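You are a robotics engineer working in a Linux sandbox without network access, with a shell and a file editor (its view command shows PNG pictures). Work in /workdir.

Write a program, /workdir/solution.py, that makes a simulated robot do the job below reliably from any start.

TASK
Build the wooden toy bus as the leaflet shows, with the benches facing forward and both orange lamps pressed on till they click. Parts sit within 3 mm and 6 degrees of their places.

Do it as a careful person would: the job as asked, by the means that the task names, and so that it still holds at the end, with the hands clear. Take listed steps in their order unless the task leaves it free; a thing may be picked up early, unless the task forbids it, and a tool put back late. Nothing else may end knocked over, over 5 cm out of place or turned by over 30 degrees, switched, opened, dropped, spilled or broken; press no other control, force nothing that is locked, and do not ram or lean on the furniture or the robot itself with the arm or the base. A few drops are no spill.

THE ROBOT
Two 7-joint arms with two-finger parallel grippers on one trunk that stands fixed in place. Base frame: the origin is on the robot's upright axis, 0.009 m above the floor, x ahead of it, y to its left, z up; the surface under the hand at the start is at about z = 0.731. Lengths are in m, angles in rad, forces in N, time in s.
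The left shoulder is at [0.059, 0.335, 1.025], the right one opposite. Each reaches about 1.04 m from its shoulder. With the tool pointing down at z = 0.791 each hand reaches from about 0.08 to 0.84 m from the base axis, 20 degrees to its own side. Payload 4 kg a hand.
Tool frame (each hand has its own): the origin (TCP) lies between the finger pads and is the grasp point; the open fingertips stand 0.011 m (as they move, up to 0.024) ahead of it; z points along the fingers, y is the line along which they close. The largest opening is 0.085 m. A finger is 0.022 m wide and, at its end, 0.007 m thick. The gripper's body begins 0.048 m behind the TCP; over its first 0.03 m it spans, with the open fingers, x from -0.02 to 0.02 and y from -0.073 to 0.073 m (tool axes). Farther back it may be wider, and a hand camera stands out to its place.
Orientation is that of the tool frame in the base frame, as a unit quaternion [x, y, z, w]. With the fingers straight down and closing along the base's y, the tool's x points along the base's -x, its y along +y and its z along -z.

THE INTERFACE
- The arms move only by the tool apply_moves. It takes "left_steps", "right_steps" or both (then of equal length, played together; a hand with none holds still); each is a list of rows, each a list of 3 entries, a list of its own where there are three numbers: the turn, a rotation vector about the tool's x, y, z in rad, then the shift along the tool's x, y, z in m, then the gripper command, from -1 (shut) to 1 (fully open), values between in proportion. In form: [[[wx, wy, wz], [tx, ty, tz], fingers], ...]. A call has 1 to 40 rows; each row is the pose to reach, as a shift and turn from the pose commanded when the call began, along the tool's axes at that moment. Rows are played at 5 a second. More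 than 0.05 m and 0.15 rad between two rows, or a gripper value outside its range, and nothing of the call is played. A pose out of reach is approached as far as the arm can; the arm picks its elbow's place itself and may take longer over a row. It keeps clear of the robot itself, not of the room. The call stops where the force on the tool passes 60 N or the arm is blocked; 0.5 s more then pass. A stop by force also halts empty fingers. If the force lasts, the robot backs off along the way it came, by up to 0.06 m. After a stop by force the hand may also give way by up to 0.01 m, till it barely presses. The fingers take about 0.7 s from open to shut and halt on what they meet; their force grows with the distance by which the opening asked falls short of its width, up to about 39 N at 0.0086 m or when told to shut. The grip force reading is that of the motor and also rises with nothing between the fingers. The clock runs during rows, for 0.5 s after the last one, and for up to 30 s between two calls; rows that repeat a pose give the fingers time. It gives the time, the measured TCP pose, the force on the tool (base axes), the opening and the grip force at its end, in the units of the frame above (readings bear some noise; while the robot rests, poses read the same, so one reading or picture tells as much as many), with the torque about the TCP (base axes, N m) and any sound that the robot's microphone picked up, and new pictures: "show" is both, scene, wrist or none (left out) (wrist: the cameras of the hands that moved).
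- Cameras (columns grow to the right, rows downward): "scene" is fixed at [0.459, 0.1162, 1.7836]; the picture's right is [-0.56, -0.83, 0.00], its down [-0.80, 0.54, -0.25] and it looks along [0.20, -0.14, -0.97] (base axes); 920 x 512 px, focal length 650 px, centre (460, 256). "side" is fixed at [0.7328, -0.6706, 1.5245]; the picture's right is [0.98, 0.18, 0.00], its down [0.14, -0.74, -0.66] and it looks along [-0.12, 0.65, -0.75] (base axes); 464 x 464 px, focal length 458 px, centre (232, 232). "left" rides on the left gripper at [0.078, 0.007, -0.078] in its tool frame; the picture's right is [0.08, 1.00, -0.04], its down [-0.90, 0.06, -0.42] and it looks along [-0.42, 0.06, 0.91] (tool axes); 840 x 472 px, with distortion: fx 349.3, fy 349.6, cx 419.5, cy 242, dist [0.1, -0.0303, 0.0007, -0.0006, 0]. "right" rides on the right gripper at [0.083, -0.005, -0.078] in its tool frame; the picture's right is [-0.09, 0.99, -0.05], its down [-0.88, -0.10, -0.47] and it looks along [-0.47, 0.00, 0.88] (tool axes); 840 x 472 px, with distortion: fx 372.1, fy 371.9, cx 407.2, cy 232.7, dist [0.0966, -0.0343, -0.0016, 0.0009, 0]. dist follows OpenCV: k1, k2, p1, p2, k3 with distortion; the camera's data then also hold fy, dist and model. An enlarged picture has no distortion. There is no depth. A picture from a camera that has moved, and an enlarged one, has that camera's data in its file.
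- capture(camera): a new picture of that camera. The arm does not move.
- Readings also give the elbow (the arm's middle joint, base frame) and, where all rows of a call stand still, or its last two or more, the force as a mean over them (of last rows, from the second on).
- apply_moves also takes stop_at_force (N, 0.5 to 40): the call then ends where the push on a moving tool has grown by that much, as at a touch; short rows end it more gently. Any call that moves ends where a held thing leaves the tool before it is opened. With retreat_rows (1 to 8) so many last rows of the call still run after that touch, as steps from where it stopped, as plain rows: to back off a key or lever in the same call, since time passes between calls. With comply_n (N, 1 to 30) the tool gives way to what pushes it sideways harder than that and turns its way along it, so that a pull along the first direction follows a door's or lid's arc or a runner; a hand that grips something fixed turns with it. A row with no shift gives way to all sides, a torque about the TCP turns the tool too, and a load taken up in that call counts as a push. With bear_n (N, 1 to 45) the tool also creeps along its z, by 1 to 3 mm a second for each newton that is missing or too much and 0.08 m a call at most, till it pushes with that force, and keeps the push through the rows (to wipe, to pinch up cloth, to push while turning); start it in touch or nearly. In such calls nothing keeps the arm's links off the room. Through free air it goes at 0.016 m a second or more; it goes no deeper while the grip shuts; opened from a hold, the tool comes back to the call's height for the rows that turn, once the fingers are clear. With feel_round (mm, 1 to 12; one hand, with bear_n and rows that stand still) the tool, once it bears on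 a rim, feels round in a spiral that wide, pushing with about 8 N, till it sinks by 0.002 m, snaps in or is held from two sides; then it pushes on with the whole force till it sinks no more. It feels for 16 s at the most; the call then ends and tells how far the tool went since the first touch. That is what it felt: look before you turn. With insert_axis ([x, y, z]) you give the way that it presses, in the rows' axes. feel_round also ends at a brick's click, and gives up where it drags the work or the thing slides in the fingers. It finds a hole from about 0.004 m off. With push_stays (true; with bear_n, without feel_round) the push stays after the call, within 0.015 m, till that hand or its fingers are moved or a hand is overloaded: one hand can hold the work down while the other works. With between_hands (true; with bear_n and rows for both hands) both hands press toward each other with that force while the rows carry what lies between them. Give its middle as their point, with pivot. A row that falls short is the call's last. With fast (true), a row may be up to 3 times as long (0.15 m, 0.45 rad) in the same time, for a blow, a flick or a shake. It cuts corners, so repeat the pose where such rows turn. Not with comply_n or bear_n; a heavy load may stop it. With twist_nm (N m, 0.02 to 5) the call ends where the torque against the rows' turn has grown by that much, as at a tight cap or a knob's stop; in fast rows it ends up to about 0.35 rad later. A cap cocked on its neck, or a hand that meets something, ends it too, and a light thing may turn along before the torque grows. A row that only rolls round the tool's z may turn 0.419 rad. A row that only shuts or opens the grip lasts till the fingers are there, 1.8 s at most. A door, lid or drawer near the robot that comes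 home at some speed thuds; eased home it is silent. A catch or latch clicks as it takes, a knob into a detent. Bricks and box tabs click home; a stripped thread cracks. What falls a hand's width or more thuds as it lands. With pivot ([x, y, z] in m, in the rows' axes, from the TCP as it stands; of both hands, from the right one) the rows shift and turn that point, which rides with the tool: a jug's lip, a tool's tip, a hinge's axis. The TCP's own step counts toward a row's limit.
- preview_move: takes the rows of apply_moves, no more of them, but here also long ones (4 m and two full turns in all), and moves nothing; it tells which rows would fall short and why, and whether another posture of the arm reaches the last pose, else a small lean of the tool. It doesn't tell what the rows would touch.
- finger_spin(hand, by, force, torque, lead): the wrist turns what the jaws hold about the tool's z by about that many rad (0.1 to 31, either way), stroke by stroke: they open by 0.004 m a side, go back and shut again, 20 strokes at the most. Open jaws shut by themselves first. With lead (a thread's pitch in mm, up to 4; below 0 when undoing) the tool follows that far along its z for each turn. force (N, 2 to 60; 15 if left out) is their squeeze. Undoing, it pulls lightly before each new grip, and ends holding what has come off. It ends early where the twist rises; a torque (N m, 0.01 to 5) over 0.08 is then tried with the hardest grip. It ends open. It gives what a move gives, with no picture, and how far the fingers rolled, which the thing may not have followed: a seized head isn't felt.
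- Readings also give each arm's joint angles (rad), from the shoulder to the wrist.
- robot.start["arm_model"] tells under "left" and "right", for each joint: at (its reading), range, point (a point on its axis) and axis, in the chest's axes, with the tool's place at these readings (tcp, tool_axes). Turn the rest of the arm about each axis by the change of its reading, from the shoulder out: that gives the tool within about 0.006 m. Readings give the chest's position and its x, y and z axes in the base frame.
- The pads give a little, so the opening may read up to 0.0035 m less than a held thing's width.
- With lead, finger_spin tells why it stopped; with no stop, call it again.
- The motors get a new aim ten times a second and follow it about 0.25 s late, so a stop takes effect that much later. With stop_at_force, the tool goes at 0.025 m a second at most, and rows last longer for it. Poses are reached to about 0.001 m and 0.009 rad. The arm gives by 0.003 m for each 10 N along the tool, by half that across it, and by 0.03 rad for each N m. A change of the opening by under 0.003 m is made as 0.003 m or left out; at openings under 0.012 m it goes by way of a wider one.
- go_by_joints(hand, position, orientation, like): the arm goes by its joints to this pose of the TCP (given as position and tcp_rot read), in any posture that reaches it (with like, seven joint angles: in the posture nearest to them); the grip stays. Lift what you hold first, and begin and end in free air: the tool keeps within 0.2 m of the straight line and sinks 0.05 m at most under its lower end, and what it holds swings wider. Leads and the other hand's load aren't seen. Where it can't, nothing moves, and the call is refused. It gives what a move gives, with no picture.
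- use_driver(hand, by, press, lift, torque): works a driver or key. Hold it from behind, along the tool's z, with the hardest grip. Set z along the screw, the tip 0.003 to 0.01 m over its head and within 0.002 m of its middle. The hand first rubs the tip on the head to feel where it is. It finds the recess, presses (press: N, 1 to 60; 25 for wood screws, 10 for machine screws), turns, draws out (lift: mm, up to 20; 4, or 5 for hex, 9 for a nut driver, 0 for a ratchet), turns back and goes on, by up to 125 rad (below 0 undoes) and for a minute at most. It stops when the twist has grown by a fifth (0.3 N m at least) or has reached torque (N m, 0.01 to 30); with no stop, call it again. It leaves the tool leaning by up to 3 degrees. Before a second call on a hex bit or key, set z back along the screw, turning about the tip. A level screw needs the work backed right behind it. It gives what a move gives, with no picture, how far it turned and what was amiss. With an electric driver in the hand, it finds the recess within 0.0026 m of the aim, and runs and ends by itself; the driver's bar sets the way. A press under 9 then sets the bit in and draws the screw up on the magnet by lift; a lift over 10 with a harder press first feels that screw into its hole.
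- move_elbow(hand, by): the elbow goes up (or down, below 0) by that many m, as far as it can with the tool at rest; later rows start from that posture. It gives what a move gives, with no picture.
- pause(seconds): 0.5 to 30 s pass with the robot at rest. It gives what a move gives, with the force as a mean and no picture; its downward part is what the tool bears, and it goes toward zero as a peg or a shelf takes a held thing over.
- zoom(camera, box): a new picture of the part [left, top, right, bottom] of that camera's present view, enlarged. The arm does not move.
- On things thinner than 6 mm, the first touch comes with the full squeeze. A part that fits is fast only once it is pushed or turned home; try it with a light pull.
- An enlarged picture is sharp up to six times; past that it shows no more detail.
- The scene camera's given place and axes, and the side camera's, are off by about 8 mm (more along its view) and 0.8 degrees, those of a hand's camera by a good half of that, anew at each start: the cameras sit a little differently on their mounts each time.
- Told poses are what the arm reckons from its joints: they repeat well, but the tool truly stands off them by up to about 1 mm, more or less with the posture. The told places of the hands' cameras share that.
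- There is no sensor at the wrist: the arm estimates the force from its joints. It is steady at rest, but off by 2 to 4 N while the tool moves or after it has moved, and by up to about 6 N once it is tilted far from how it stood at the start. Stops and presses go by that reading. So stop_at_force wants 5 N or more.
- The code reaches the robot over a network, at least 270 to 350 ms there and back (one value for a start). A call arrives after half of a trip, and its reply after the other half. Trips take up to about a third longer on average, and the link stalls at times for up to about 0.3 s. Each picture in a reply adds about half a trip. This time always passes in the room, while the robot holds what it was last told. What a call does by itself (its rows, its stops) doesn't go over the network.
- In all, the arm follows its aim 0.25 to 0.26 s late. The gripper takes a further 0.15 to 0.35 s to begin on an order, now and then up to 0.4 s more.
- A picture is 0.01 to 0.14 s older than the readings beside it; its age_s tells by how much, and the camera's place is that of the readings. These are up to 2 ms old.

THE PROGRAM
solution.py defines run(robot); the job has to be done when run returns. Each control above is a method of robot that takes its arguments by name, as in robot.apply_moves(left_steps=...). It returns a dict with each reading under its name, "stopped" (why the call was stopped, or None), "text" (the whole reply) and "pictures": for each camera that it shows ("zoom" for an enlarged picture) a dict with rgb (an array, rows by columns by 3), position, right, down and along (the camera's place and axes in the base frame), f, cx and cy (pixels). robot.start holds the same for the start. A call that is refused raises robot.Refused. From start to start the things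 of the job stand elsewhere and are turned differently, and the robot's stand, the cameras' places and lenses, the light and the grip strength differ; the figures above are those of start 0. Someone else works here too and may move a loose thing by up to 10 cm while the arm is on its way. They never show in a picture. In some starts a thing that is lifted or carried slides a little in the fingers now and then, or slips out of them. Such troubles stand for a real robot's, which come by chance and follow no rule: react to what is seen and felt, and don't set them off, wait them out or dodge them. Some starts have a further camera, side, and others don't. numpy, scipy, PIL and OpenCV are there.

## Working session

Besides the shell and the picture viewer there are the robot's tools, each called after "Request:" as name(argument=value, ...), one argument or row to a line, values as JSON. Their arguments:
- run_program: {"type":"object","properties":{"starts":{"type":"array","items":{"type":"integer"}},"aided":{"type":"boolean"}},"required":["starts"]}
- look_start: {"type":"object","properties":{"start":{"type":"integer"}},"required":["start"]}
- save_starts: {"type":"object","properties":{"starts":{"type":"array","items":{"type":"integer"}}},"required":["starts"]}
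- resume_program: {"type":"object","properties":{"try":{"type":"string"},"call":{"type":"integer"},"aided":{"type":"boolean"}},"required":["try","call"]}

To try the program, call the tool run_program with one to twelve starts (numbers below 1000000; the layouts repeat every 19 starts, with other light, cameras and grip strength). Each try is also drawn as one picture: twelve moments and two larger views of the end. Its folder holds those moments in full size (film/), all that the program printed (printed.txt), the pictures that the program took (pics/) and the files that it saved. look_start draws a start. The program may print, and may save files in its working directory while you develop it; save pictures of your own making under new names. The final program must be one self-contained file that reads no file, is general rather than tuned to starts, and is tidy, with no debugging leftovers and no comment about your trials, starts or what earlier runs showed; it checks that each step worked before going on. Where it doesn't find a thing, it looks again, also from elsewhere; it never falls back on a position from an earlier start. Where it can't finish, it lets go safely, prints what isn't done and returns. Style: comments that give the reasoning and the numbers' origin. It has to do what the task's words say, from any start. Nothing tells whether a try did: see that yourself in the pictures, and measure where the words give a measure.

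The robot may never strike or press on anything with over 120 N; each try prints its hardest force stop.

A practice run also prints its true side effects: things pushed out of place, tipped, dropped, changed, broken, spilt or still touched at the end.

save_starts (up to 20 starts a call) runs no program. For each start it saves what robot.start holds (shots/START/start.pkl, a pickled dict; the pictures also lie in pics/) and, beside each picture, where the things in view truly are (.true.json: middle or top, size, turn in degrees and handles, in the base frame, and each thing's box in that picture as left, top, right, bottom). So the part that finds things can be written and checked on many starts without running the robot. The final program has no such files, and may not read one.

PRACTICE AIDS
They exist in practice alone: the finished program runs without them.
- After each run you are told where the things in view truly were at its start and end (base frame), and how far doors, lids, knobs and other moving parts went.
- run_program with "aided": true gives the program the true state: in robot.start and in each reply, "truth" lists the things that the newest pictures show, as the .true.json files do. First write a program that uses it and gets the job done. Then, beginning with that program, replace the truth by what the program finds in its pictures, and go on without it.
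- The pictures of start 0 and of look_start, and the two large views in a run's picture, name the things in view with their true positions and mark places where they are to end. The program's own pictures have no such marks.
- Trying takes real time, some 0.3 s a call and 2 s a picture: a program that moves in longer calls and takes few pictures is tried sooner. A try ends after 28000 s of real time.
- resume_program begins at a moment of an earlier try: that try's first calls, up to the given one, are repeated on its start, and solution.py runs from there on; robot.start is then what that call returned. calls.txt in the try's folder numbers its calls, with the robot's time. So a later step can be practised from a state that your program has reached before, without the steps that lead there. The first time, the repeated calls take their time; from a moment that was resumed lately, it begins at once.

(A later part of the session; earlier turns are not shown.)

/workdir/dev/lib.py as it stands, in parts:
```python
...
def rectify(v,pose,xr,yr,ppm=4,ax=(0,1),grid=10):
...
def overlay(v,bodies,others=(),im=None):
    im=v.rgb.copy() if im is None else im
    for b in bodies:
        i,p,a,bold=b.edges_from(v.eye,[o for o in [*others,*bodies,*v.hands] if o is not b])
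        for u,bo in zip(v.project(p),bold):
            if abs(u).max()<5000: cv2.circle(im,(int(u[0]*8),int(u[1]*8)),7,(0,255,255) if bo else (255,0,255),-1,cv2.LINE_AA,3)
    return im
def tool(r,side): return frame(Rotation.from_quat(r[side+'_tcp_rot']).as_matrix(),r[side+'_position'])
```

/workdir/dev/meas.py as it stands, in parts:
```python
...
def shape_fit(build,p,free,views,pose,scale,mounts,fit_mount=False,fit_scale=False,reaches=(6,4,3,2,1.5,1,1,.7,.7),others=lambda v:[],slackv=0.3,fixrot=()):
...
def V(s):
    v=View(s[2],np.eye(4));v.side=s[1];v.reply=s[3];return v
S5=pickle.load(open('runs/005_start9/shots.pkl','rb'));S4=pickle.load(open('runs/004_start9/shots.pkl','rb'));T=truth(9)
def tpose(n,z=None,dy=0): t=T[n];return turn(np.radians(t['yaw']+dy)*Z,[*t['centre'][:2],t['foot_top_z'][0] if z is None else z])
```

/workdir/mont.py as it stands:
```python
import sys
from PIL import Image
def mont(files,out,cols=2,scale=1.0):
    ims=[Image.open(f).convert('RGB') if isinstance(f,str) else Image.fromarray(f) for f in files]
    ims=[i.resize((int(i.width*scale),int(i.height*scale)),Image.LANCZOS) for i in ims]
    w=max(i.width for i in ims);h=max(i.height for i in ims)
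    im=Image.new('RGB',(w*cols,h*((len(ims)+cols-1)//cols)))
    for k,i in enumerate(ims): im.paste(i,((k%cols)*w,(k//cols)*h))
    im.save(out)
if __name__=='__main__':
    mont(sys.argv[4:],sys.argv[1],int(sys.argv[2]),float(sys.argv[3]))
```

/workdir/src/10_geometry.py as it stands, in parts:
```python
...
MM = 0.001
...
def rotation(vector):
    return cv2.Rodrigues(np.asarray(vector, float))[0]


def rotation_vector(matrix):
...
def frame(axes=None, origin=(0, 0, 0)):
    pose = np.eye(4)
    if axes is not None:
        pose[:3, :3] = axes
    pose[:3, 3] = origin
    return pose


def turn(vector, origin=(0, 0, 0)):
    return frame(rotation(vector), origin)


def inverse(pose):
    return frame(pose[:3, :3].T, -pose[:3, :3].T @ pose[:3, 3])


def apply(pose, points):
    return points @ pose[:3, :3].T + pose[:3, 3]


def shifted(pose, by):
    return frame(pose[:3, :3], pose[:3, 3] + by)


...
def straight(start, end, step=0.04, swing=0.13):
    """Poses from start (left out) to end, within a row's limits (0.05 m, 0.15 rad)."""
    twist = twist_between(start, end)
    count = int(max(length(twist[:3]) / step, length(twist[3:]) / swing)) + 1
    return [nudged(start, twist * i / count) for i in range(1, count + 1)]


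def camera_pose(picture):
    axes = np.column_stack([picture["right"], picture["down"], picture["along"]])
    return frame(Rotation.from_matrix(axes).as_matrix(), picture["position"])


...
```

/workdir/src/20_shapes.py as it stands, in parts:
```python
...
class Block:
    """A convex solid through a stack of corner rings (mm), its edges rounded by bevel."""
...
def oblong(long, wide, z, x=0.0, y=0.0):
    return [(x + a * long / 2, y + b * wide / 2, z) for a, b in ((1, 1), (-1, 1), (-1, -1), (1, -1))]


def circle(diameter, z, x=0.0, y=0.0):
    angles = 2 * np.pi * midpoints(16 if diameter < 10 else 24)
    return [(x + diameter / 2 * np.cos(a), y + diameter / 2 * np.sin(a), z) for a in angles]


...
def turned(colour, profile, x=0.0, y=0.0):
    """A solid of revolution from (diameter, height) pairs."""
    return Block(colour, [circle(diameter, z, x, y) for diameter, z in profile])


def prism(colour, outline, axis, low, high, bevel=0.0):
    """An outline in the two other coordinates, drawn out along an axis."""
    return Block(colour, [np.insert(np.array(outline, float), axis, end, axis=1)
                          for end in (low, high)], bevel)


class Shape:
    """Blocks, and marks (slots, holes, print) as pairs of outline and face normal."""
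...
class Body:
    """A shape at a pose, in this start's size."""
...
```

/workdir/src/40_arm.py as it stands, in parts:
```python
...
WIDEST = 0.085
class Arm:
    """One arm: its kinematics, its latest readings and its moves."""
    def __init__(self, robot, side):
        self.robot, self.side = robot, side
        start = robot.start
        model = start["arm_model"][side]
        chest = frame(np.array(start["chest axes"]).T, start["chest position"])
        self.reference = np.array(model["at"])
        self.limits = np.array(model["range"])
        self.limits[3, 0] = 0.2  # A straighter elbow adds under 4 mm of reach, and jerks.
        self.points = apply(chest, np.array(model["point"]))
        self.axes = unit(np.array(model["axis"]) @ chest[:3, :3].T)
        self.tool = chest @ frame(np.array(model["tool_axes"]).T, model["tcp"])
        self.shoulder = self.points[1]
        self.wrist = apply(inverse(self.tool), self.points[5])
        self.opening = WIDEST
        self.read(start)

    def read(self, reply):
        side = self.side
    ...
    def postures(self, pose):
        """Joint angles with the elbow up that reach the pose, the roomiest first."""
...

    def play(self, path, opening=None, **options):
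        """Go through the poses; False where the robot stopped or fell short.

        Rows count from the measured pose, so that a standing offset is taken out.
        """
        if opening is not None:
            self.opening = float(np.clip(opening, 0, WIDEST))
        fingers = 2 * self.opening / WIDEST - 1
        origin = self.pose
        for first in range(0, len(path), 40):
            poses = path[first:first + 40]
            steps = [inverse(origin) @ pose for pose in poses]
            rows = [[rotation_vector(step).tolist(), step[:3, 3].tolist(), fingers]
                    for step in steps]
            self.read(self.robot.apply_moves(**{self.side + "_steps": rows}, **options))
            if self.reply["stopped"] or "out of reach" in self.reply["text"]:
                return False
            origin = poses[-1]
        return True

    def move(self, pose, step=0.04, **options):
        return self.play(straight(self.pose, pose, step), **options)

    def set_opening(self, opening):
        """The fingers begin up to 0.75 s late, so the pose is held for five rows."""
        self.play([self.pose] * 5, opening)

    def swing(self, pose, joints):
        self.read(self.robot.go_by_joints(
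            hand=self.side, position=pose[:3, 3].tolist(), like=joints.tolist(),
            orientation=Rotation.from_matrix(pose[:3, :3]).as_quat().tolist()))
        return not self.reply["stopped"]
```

View /workdir/pics/m.png

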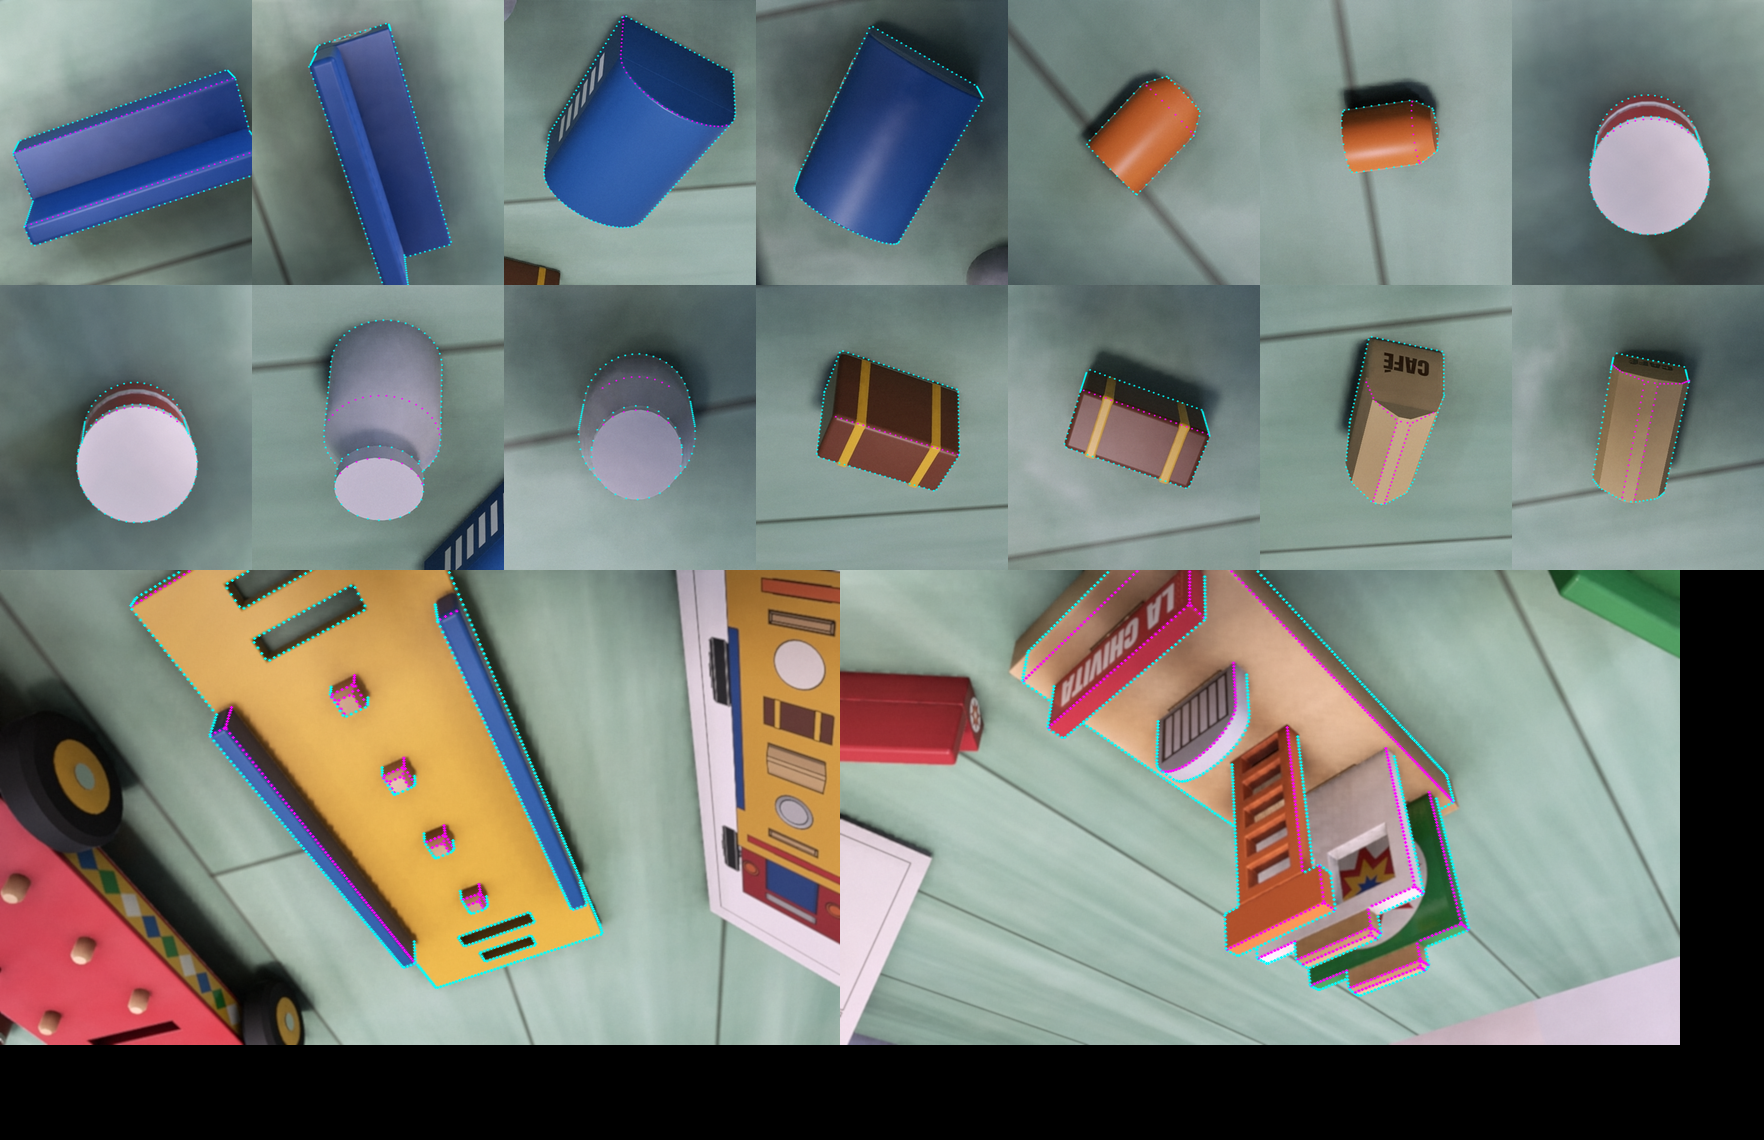

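```bash
cd /workdir && cat > src/25_models.py <<'E'
# ---------------------------------------------------------------------------
# The kit. Sizes are in mm, measured in enlarged pictures from several sides, for
# a kit whose chassis is 286 mm long; the kit at hand is scaled to what is seen.
# Each part is described as it sits on the bus: x forward, z up, and the origin
# in the face that it rests on.
# ---------------------------------------------------------------------------

def tenon(wide, root, end, colour="wood"):
    neck = end - np.sign(end - root) * 2.8
    return Block(colour, [oblong(8, wide, root), oblong(8, wide, neck), oblong(4.8, wide - 3.2, end)])


def arch(wide, shoulder, top):
    return [(wide / 2, 0), *((wide / 2 * np.cos(a), shoulder + (top - shoulder) * np.sin(a))
                             for a in np.linspace(0, np.pi, 13)), (-wide / 2, 0)]


def on_both_faces(outline, axis, apart, z):
    """A level outline, stood up on two opposite faces at the height z."""
    upright = np.array(outline)[:, :2] + (0, z)
    return [(np.insert(upright, axis, way * apart / 2, axis=1), way * np.eye(3)[axis])
            for way in (1, -1)]


BENCH_PLACES = (-100, -60, -20, 20)  # Along the chassis, from the rear.
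LAMP_PLACES = ((104, 38, 0), (104, -38, 0))
LUGGAGE_PLACES = (-63, -23, 17, 59)  # Along the roof, from the rear.
DECK_HEIGHT = 44 * MM


def chassis_shape():
    pegs = [(x, y) for x in BENCH_PLACES for y in (25, -25)]
    pegs += [(72, 0), (108, 0), *(place[:2] for place in LAMP_PLACES)]
    tyre = ((46, 49.5), (52, 52.3), (52, 62.5), (46, 65.3))
    wheels = [Block("black", [[(x + a, way * y, b - 18) for a, b, _ in circle(diameter, 0)]
                              for diameter, y in tyre]) for x in (-84, 92) for way in (1, -1)]
    return Shape([box("red", 286, 94, -20, 0, bevel=0.5), *wheels,
                  *(turned("wood", [(8, 0), (8, 7.8), (5.5, 10.2)], *at) for at in pegs)],
                 [(oblong(8.6, wide, 0, x), Z) for x, wide in ((-132, 60.5), (50, 50.5), (130, 30.5))])


def roof_shape():
    return Shape([box("yellow", 246, 100, 0, 8, bevel=0.5),
                  *(box("blue", 157, 8, 8, 24, y=y, bevel=1.5) for y in (46, -46)),
                  *(Block("wood", [oblong(10, 10, 8, x), oblong(10, 10, 15.2, x), oblong(6.6, 6.6, 18.2, x)])
                    for x in LUGGAGE_PLACES)],
                 [(oblong(8.8, wide, 8, x), Z)
                  for x, wide in ((-110, 34.7), (-91, 40.7), (91, 40.7), (109, 30.5))])


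def bench_shape(colour):
    return Shape([box(colour, 28, 86, 0, 18, bevel=0.8), box(colour, 9, 86, 18, 46, x=-9.5, bevel=2)],
                 [*on_both_faces(circle(15.5, 0), 1, 86, 9), *((circle(8.6, 0, y=y), -Z) for y in (25, -25))])


def panel_shape(colour, foot, marks):
    return Shape([box(colour, 8, 86, 0, 80, bevel=0.8), tenon(foot, 0, -13), tenon(40, 80, 92)], marks)


CHASSIS = chassis_shape()
RACK = Shape([box("wood", 196, 96, 0, 20, bevel=0.5)])
SHAPES = {
    **{colour + " bench": bench_shape(colour) for colour in ("green", "red", "blue", "yellow")},
    "lamp": Shape([turned("orange", [(16, 0), (16, 18), (11, 22.6)])], [(circle(8.4, 0), -Z)], 1.2 * MM),
    "bonnet": Shape([prism("blue", arch(45.8, 22, 35.8), 0, -30.9, 30.9)],
                    [(circle(8.6, 0, x), -Z) for x in (18, -18)]),
    "grille": Shape([prism("silver", arch(46, 26, 40), 0, -4, 4), tenon(30, 0, -13)]),
    "back panel": panel_shape("green", 60, on_both_faces(circle(66, 0), 0, 8, 40)),
    "windscreen": panel_shape("white", 50, [mark for y in (19.8, -19.8) for mark in
                                            on_both_faces(oblong(32, 30, 0, y), 0, 8, 56.5)]),
    "roof": roof_shape(),
    "drum": Shape([turned("red", [(32, 0), (32, 31)]), turned("white", [(33.2, 31), (33.2, 34.3)])],
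                  [(circle(14.6, 0), -Z)]),
    "trunk": Shape([box("brown", 22, 48, 0, 34, bevel=1.8)], [(oblong(10.6, 10.6, 0), -Z)]),
    "bale": Shape([box("straw", 28, 44, 0, 22, bevel=2),
                   prism("straw", [(14, 22), (11.5, 31), (2, 39), (-2, 39), (-11.5, 31), (-14, 22)], 1, -22, 22)],
                  [(oblong(10.6, 10.6, 0), -Z)]),
    "churn": Shape([turned("silver", [(30, 0), (30, 28), (18, 36)]), turned("silver", [(18, 36), (18, 41)]),
                    turned("silver", [(22, 41), (22, 45)])], [(circle(14.6, 0), -Z)]),
    "ladder": Shape([box("orange", 8, 50, 0, 18, bevel=1), tenon(34, 0, -95, "orange")],
                    [mark for z in range(5) for mark in on_both_faces(oblong(22, 11, 0), 0, 8, -11.5 - 16 * z)]),
    "sign": Shape([box("red", 8, 80, 0, 26, bevel=1), tenon(30, 0, -8)]),
}


def fingertip(opening):
    """How far the tips stand ahead of the TCP: each finger swings on a link of 57.5 mm."""
    return np.sqrt(0.0575 ** 2 - (opening / 2 - 0.0057) ** 2) - 0.033


@functools.cache
def hand_shape(opening_mm):
    """Fingers, body, camera and wrist in the tool frame, traced from pictures of the hand."""
    inner, tip = opening_mm / 2, fingertip(opening_mm * MM) / MM
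    links = [(inner, tip - 37), (inner + 15, tip - 37), (inner + 33, tip - 45),
             (66 + opening_mm / 16, -61 - opening_mm / 3), (40, -100), (0, -80)]
    links = np.array(links)[ConvexHull(links).vertices]
    blocks = [box("black", 40, 50, -102, -48), box("black", 26, 36, -122, -83, x=-43),
              box("black", 44, 42, -130, -78, x=82), box("white", 44, 96, -170, -135, x=58),
              turned("white", [(76, -101), (94, -355)])]
    for way in (1, -1):
        blocks += [box("black", 22, 7.5, tip - 38, tip, y=way * (inner + 3.75)),
                   box("black", 15, 6.5, tip - 38, tip - 6, y=way * (inner + 10.75)),
                   prism("black", links * (way, 1), 0, -18, 18)]
    return Shape(blocks, spacing=8 * MM)


def hand(pose, opening):
    return Body(hand_shape(round(opening / MM)), pose)


E
sed -i '1i import functools' src/10_geometry.py
cat > dev/t5.py <<'E'
from meas import *
import time
M,sc,_,cp=pickle.load(open('dev/cal9.pkl','rb'))
t=time.time();h=hand(np.eye(4),.03);print(time.time()-t,len(h.shape.cloud),len(CHASSIS.cloud),CHASSIS.edges.shape)
def bench(hx,hy,d): return Shape(SHAPES['blue bench'].blocks,[(circle(d,0,hx,y),-Z) for y in(hy,-hy)])
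def bonnet(h0,h1,d): return Shape(SHAPES['bonnet'].blocks,[(circle(d,0,x),-Z) for x in(h0,h1)])
ims=[]
for f,p,n,pose in[(bench,dict(hx=1,hy=25,d=8.6),'blue toy bench',frame(None,[0,0,0.055])@turn(np.pi*Y)@turn(-np.pi/2*Z*-1)@frame(None,[.009,0,0])),(bonnet,dict(h0=18,h1=-18,d=8.6),'blue toy bonnet',frame(None,[0,0,0.03])@turn(np.pi*Y))]:
    vs=[V(s) for s in S4 if s[0]=='held '+n]
    for v in vs: v.rel=tool(v.reply,'left');v.hands=[hand(v.rel,v.reply['left_grip_width'])]
    p,pose,_,dv=shape_fit(f,p,list(p),vs,pose,sc,M,slackv=.7)
    ims.append(overlay(vs[2],[Body(f(**p),vs[2].rel@pose,sc)])[:,210:630])
b=[s for s in S5+S4 if s[0]=='toy coffee bale']
mont(ims+[b[i][2]['rgb'][:,210:630] for i in(0,1,3,5,8)]+[cv2.imread('runs/003_start2/pics/019_zoom.png')[:,70:600,::-1][:,40:].copy()],'pics/m.png',4,.9)
E
time python3 dev/t5.py
```

```text
0.03140735626220703 1460 9626 (4, 4324, 3)
bench res [0.04 0.05 0.07] scale 0.9475 pos [-1.04  9.13 53.91] rot [127.21 127.28  -0.41]
   hx=1.94 hy=25.04 d=8.78?
bonnet res [0.05 0.12 0.03] scale 0.9475 pos [-1.2  -0.38 30.07] rot [ -0.02 179.99   0.18]
   h0=17.87? h1=-18.27? d=8.75?
real	0m3.427s
user	0m3.021s
sys	0m0.388s
```

View /workdir/pics/m.png

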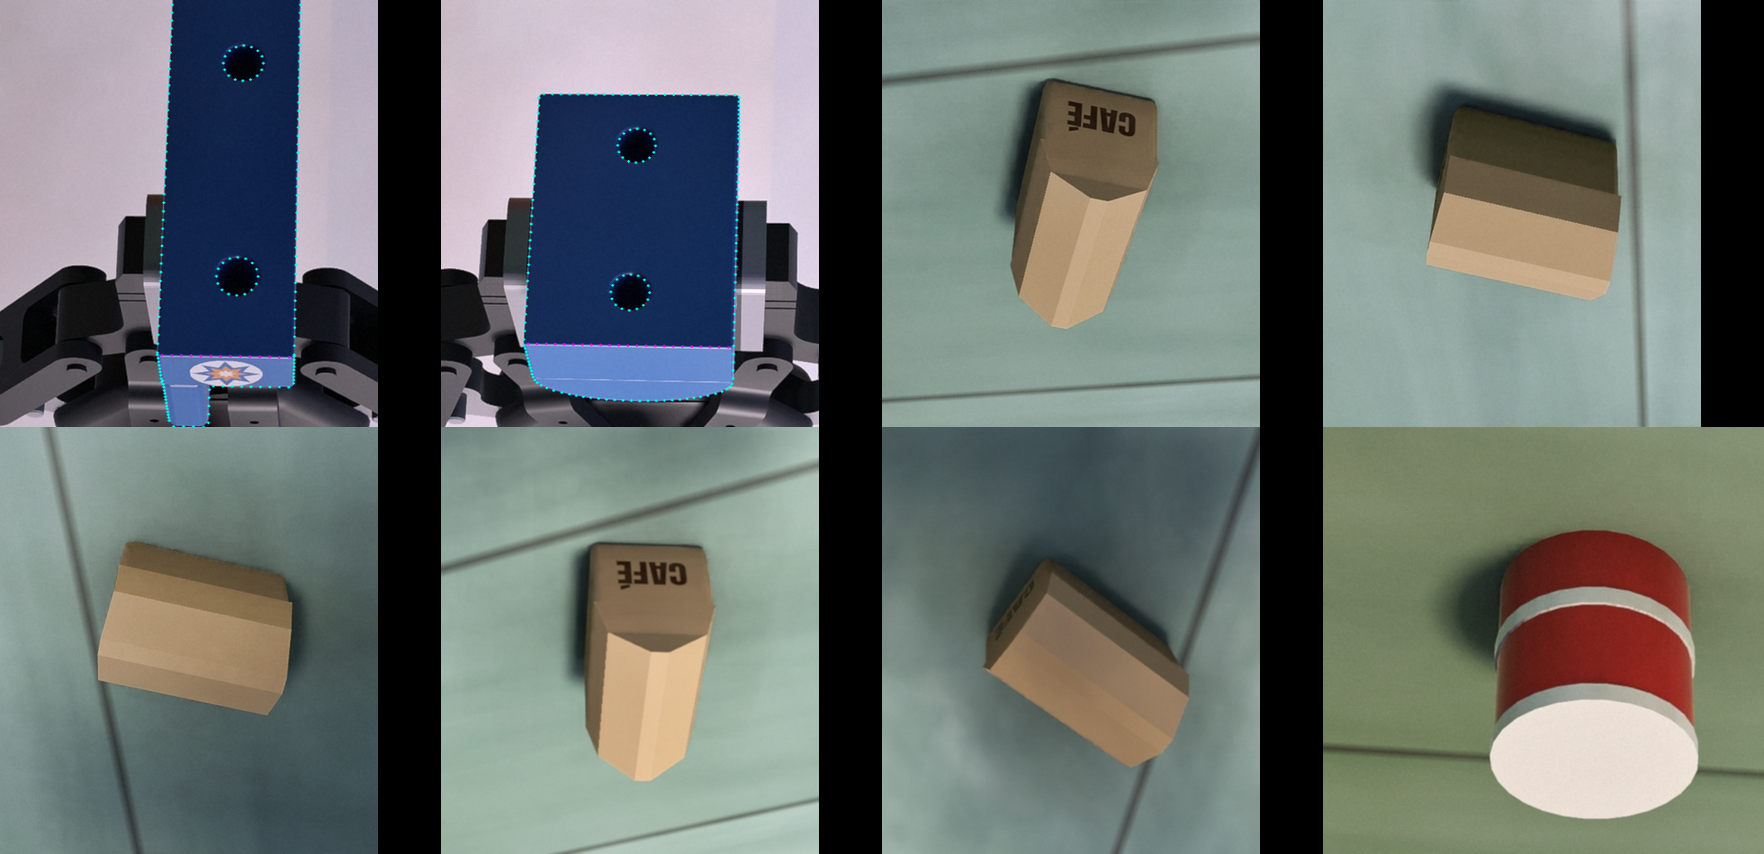

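```bash
cd /workdir && cat > dev/t6.py <<'E'
from meas import *
M,sc,_,cp=pickle.load(open('dev/cal9.pkl','rb'))
def bale(L,W,h1,L2,W2,h2,L3,W3,H): return Shape([box('straw',L,W,0,h1,bevel=2),Block('straw',[oblong(L,W,h1),oblong(L2,W2,h2)]),Block('straw',[oblong(L2,W2,h2),oblong(L3,W3,H)])])
shape_fit(bale,dict(L=28,W=44,h1=22,L2=23,W2=42,h2=31,L3=4,W3=42,H=39),'L W h1 L2 W2 h2 L3 W3 H'.split(),[V(s) for s in S5+S4 if s[0]=='toy coffee bale'],tpose('toy coffee bale'),sc,M,fixrot=(3,4))
E
python3 dev/t6.py
python3 - <<'E'
s=open('/workdir/src/25_models.py').read()
s=s.replace('box(colour, 28, 86, 0, 18, bevel=0.8), box(colour, 9, 86, 18, 46, x=-9.5, bevel=2)','box(colour, 28, 86, 0, 18, x=-2, bevel=0.8), box(colour, 9, 86, 18, 46, x=-11.5, bevel=2)')
open('/workdir/src/25_models.py','w').write(s)
s=open('/workdir/src/40_arm.py').read()
a=s.index('    def play(');
s=s[:a]+'''    def play(self, path, opening=None, **options):
        """Go through the poses; False where the robot stopped or fell short."""
        if opening is not None:
            self.opening = float(np.clip(opening, 0, WIDEST))
        fingers = 2 * self.opening / WIDEST - 1
        for first in range(0, len(path), 40):
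            poses = path[first:first + 40]
            steps = [inverse(self.aim) @ pose for pose in poses]
            rows = [[rotation_vector(step).tolist(), step[:3, 3].tolist(), fingers]
                    for step in steps]
            self.read(self.robot.apply_moves(**{self.side + "_steps": rows}, **options))
            # Rows count from the commanded pose, which a stop or a press moves to the tool.
            done = not self.reply["stopped"] and "out of reach" not in self.reply["text"]
            self.aim = poses[-1] if done and "bear_n" not in options else self.pose
            if not done:
                return False
        return True

    def move(self, pose, step=0.04, **options):
        return self.play(straight(self.aim, pose, step), **options)

    def set_opening(self, opening):
        """The fingers begin up to 0.75 s late, so the pose is held for five rows."""
        self.play([self.aim] * 5, opening)

    def swing(self, pose, joints):
        self.read(self.robot.go_by_joints(
            hand=self.side, position=pose[:3, 3].tolist(), like=joints.tolist(),
            orientation=Rotation.from_matrix(pose[:3, :3]).as_quat().tolist()))
        self.aim = self.pose if self.reply["stopped"] else pose
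        return not self.reply["stopped"]


'''
s=s.replace("        self.read(start)\n","        self.read(start)\n        self.aim = self.pose\n")
open('/workdir/src/40_arm.py','w').write(s)
E
cat > dev/p4.py <<'E'
import pickle
def down(p,yaw=0,pitch=0): return frame(rotation(yaw*Z)@rotation(-pitch*Y)@np.diag([-1.,1,-1]),p)
def run(robot):
    T={t['name']:t for t in robot.start['truth']}
    L,R=Arm(robot,'left'),Arm(robot,'right')
    for a in (L,R): a.pic=robot.start['pictures'][a.side];a.mount=inverse(a.pose)@camera_pose(a.pic)
    shots=[]
    def zoom(a,P,half,tag):
        c=apply(inverse(a.pose@a.mount),np.array(P));f=a.pic['f'];u=c[:2]/c[2]*f+[a.pic['cx'],a.pic['cy']];h=min(236,half*f/c[2]);w=h*840/472
        u=np.clip(u,[w,h],[840-w,472-h]);box=[int(u[0]-w),int(u[1]-h),int(u[0]+w),int(u[1]+h)]
        z=robot.zoom(camera=a.side,box=box)['pictures']['zoom']
        shots.append((tag,a.side,z,{k:v for k,v in a.reply.items() if k!='pictures'}));return z
    def look(a,P,dist,yaw,lean,half,tag):
        b=np.arctan2(*(P-a.shoulder)[1::-1]);Q=frame(rotation(b*Z)@rotation(-lean*Y))@down([0,0,0],yaw)
        pose=shifted(Q,P-apply(Q,np.array([0.08,0,-0.078])+np.array([-0.3,0,0.95])*dist));q=a.postures(pose)
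        try:
            if q and a.swing(pose,q[0]): return zoom(a,P,half,tag)
        except robot.Refused: print('refused')
        print('no',a.side,yaw)
    P={L:down([0.25,0.6,1.02],3.0),R:down([0.25,-0.6,1.02],1.5)}
    park=lambda a:a.swing(P[a],a.postures(P[a])[0])
    park(L);park(R)
    shots.append(('scene','scene',robot.capture(camera='scene')['pictures']['scene'],None))
    for x in (0,400):
        for y in (0,223): shots.append(('tile','scene',robot.zoom(camera='scene',box=[x,y,x+520,y+289])['pictures']['zoom'],None))
    c=np.array(T['toy bus chassis']['centre'])
    for a in (L,R):
        for dist,yaw,lean in [(0.38,1.5,0.3),(0.24,3.1,0.15),(0.32,4.6,0.7)]: look(a,c,dist,yaw,lean,0.15,'chassis')
        if a is L: park(L)
    look(R,c+[0.45,0,0.09],0.55,0.3,0.6,0.24,'leaflet')
    pickle.dump((shots,T),open('shots.pkl','wb'))
E
cat src/10_geometry.py src/40_arm.py dev/p4.py > solution.py
```

```text
bale res [0.03 0.03 0.04 0.03 0.04 0.03 0.06 0.06 0.04] scale 0.9475 pos [ 572.18 -147.04  745.46] rot [ 0.   -0.   81.41]
   L=28.01 W=41.98 h1=24.70? L2=22.17 W2=42.20 h2=32.56 L3=4.16? W3=44.18 H=39.85?
```

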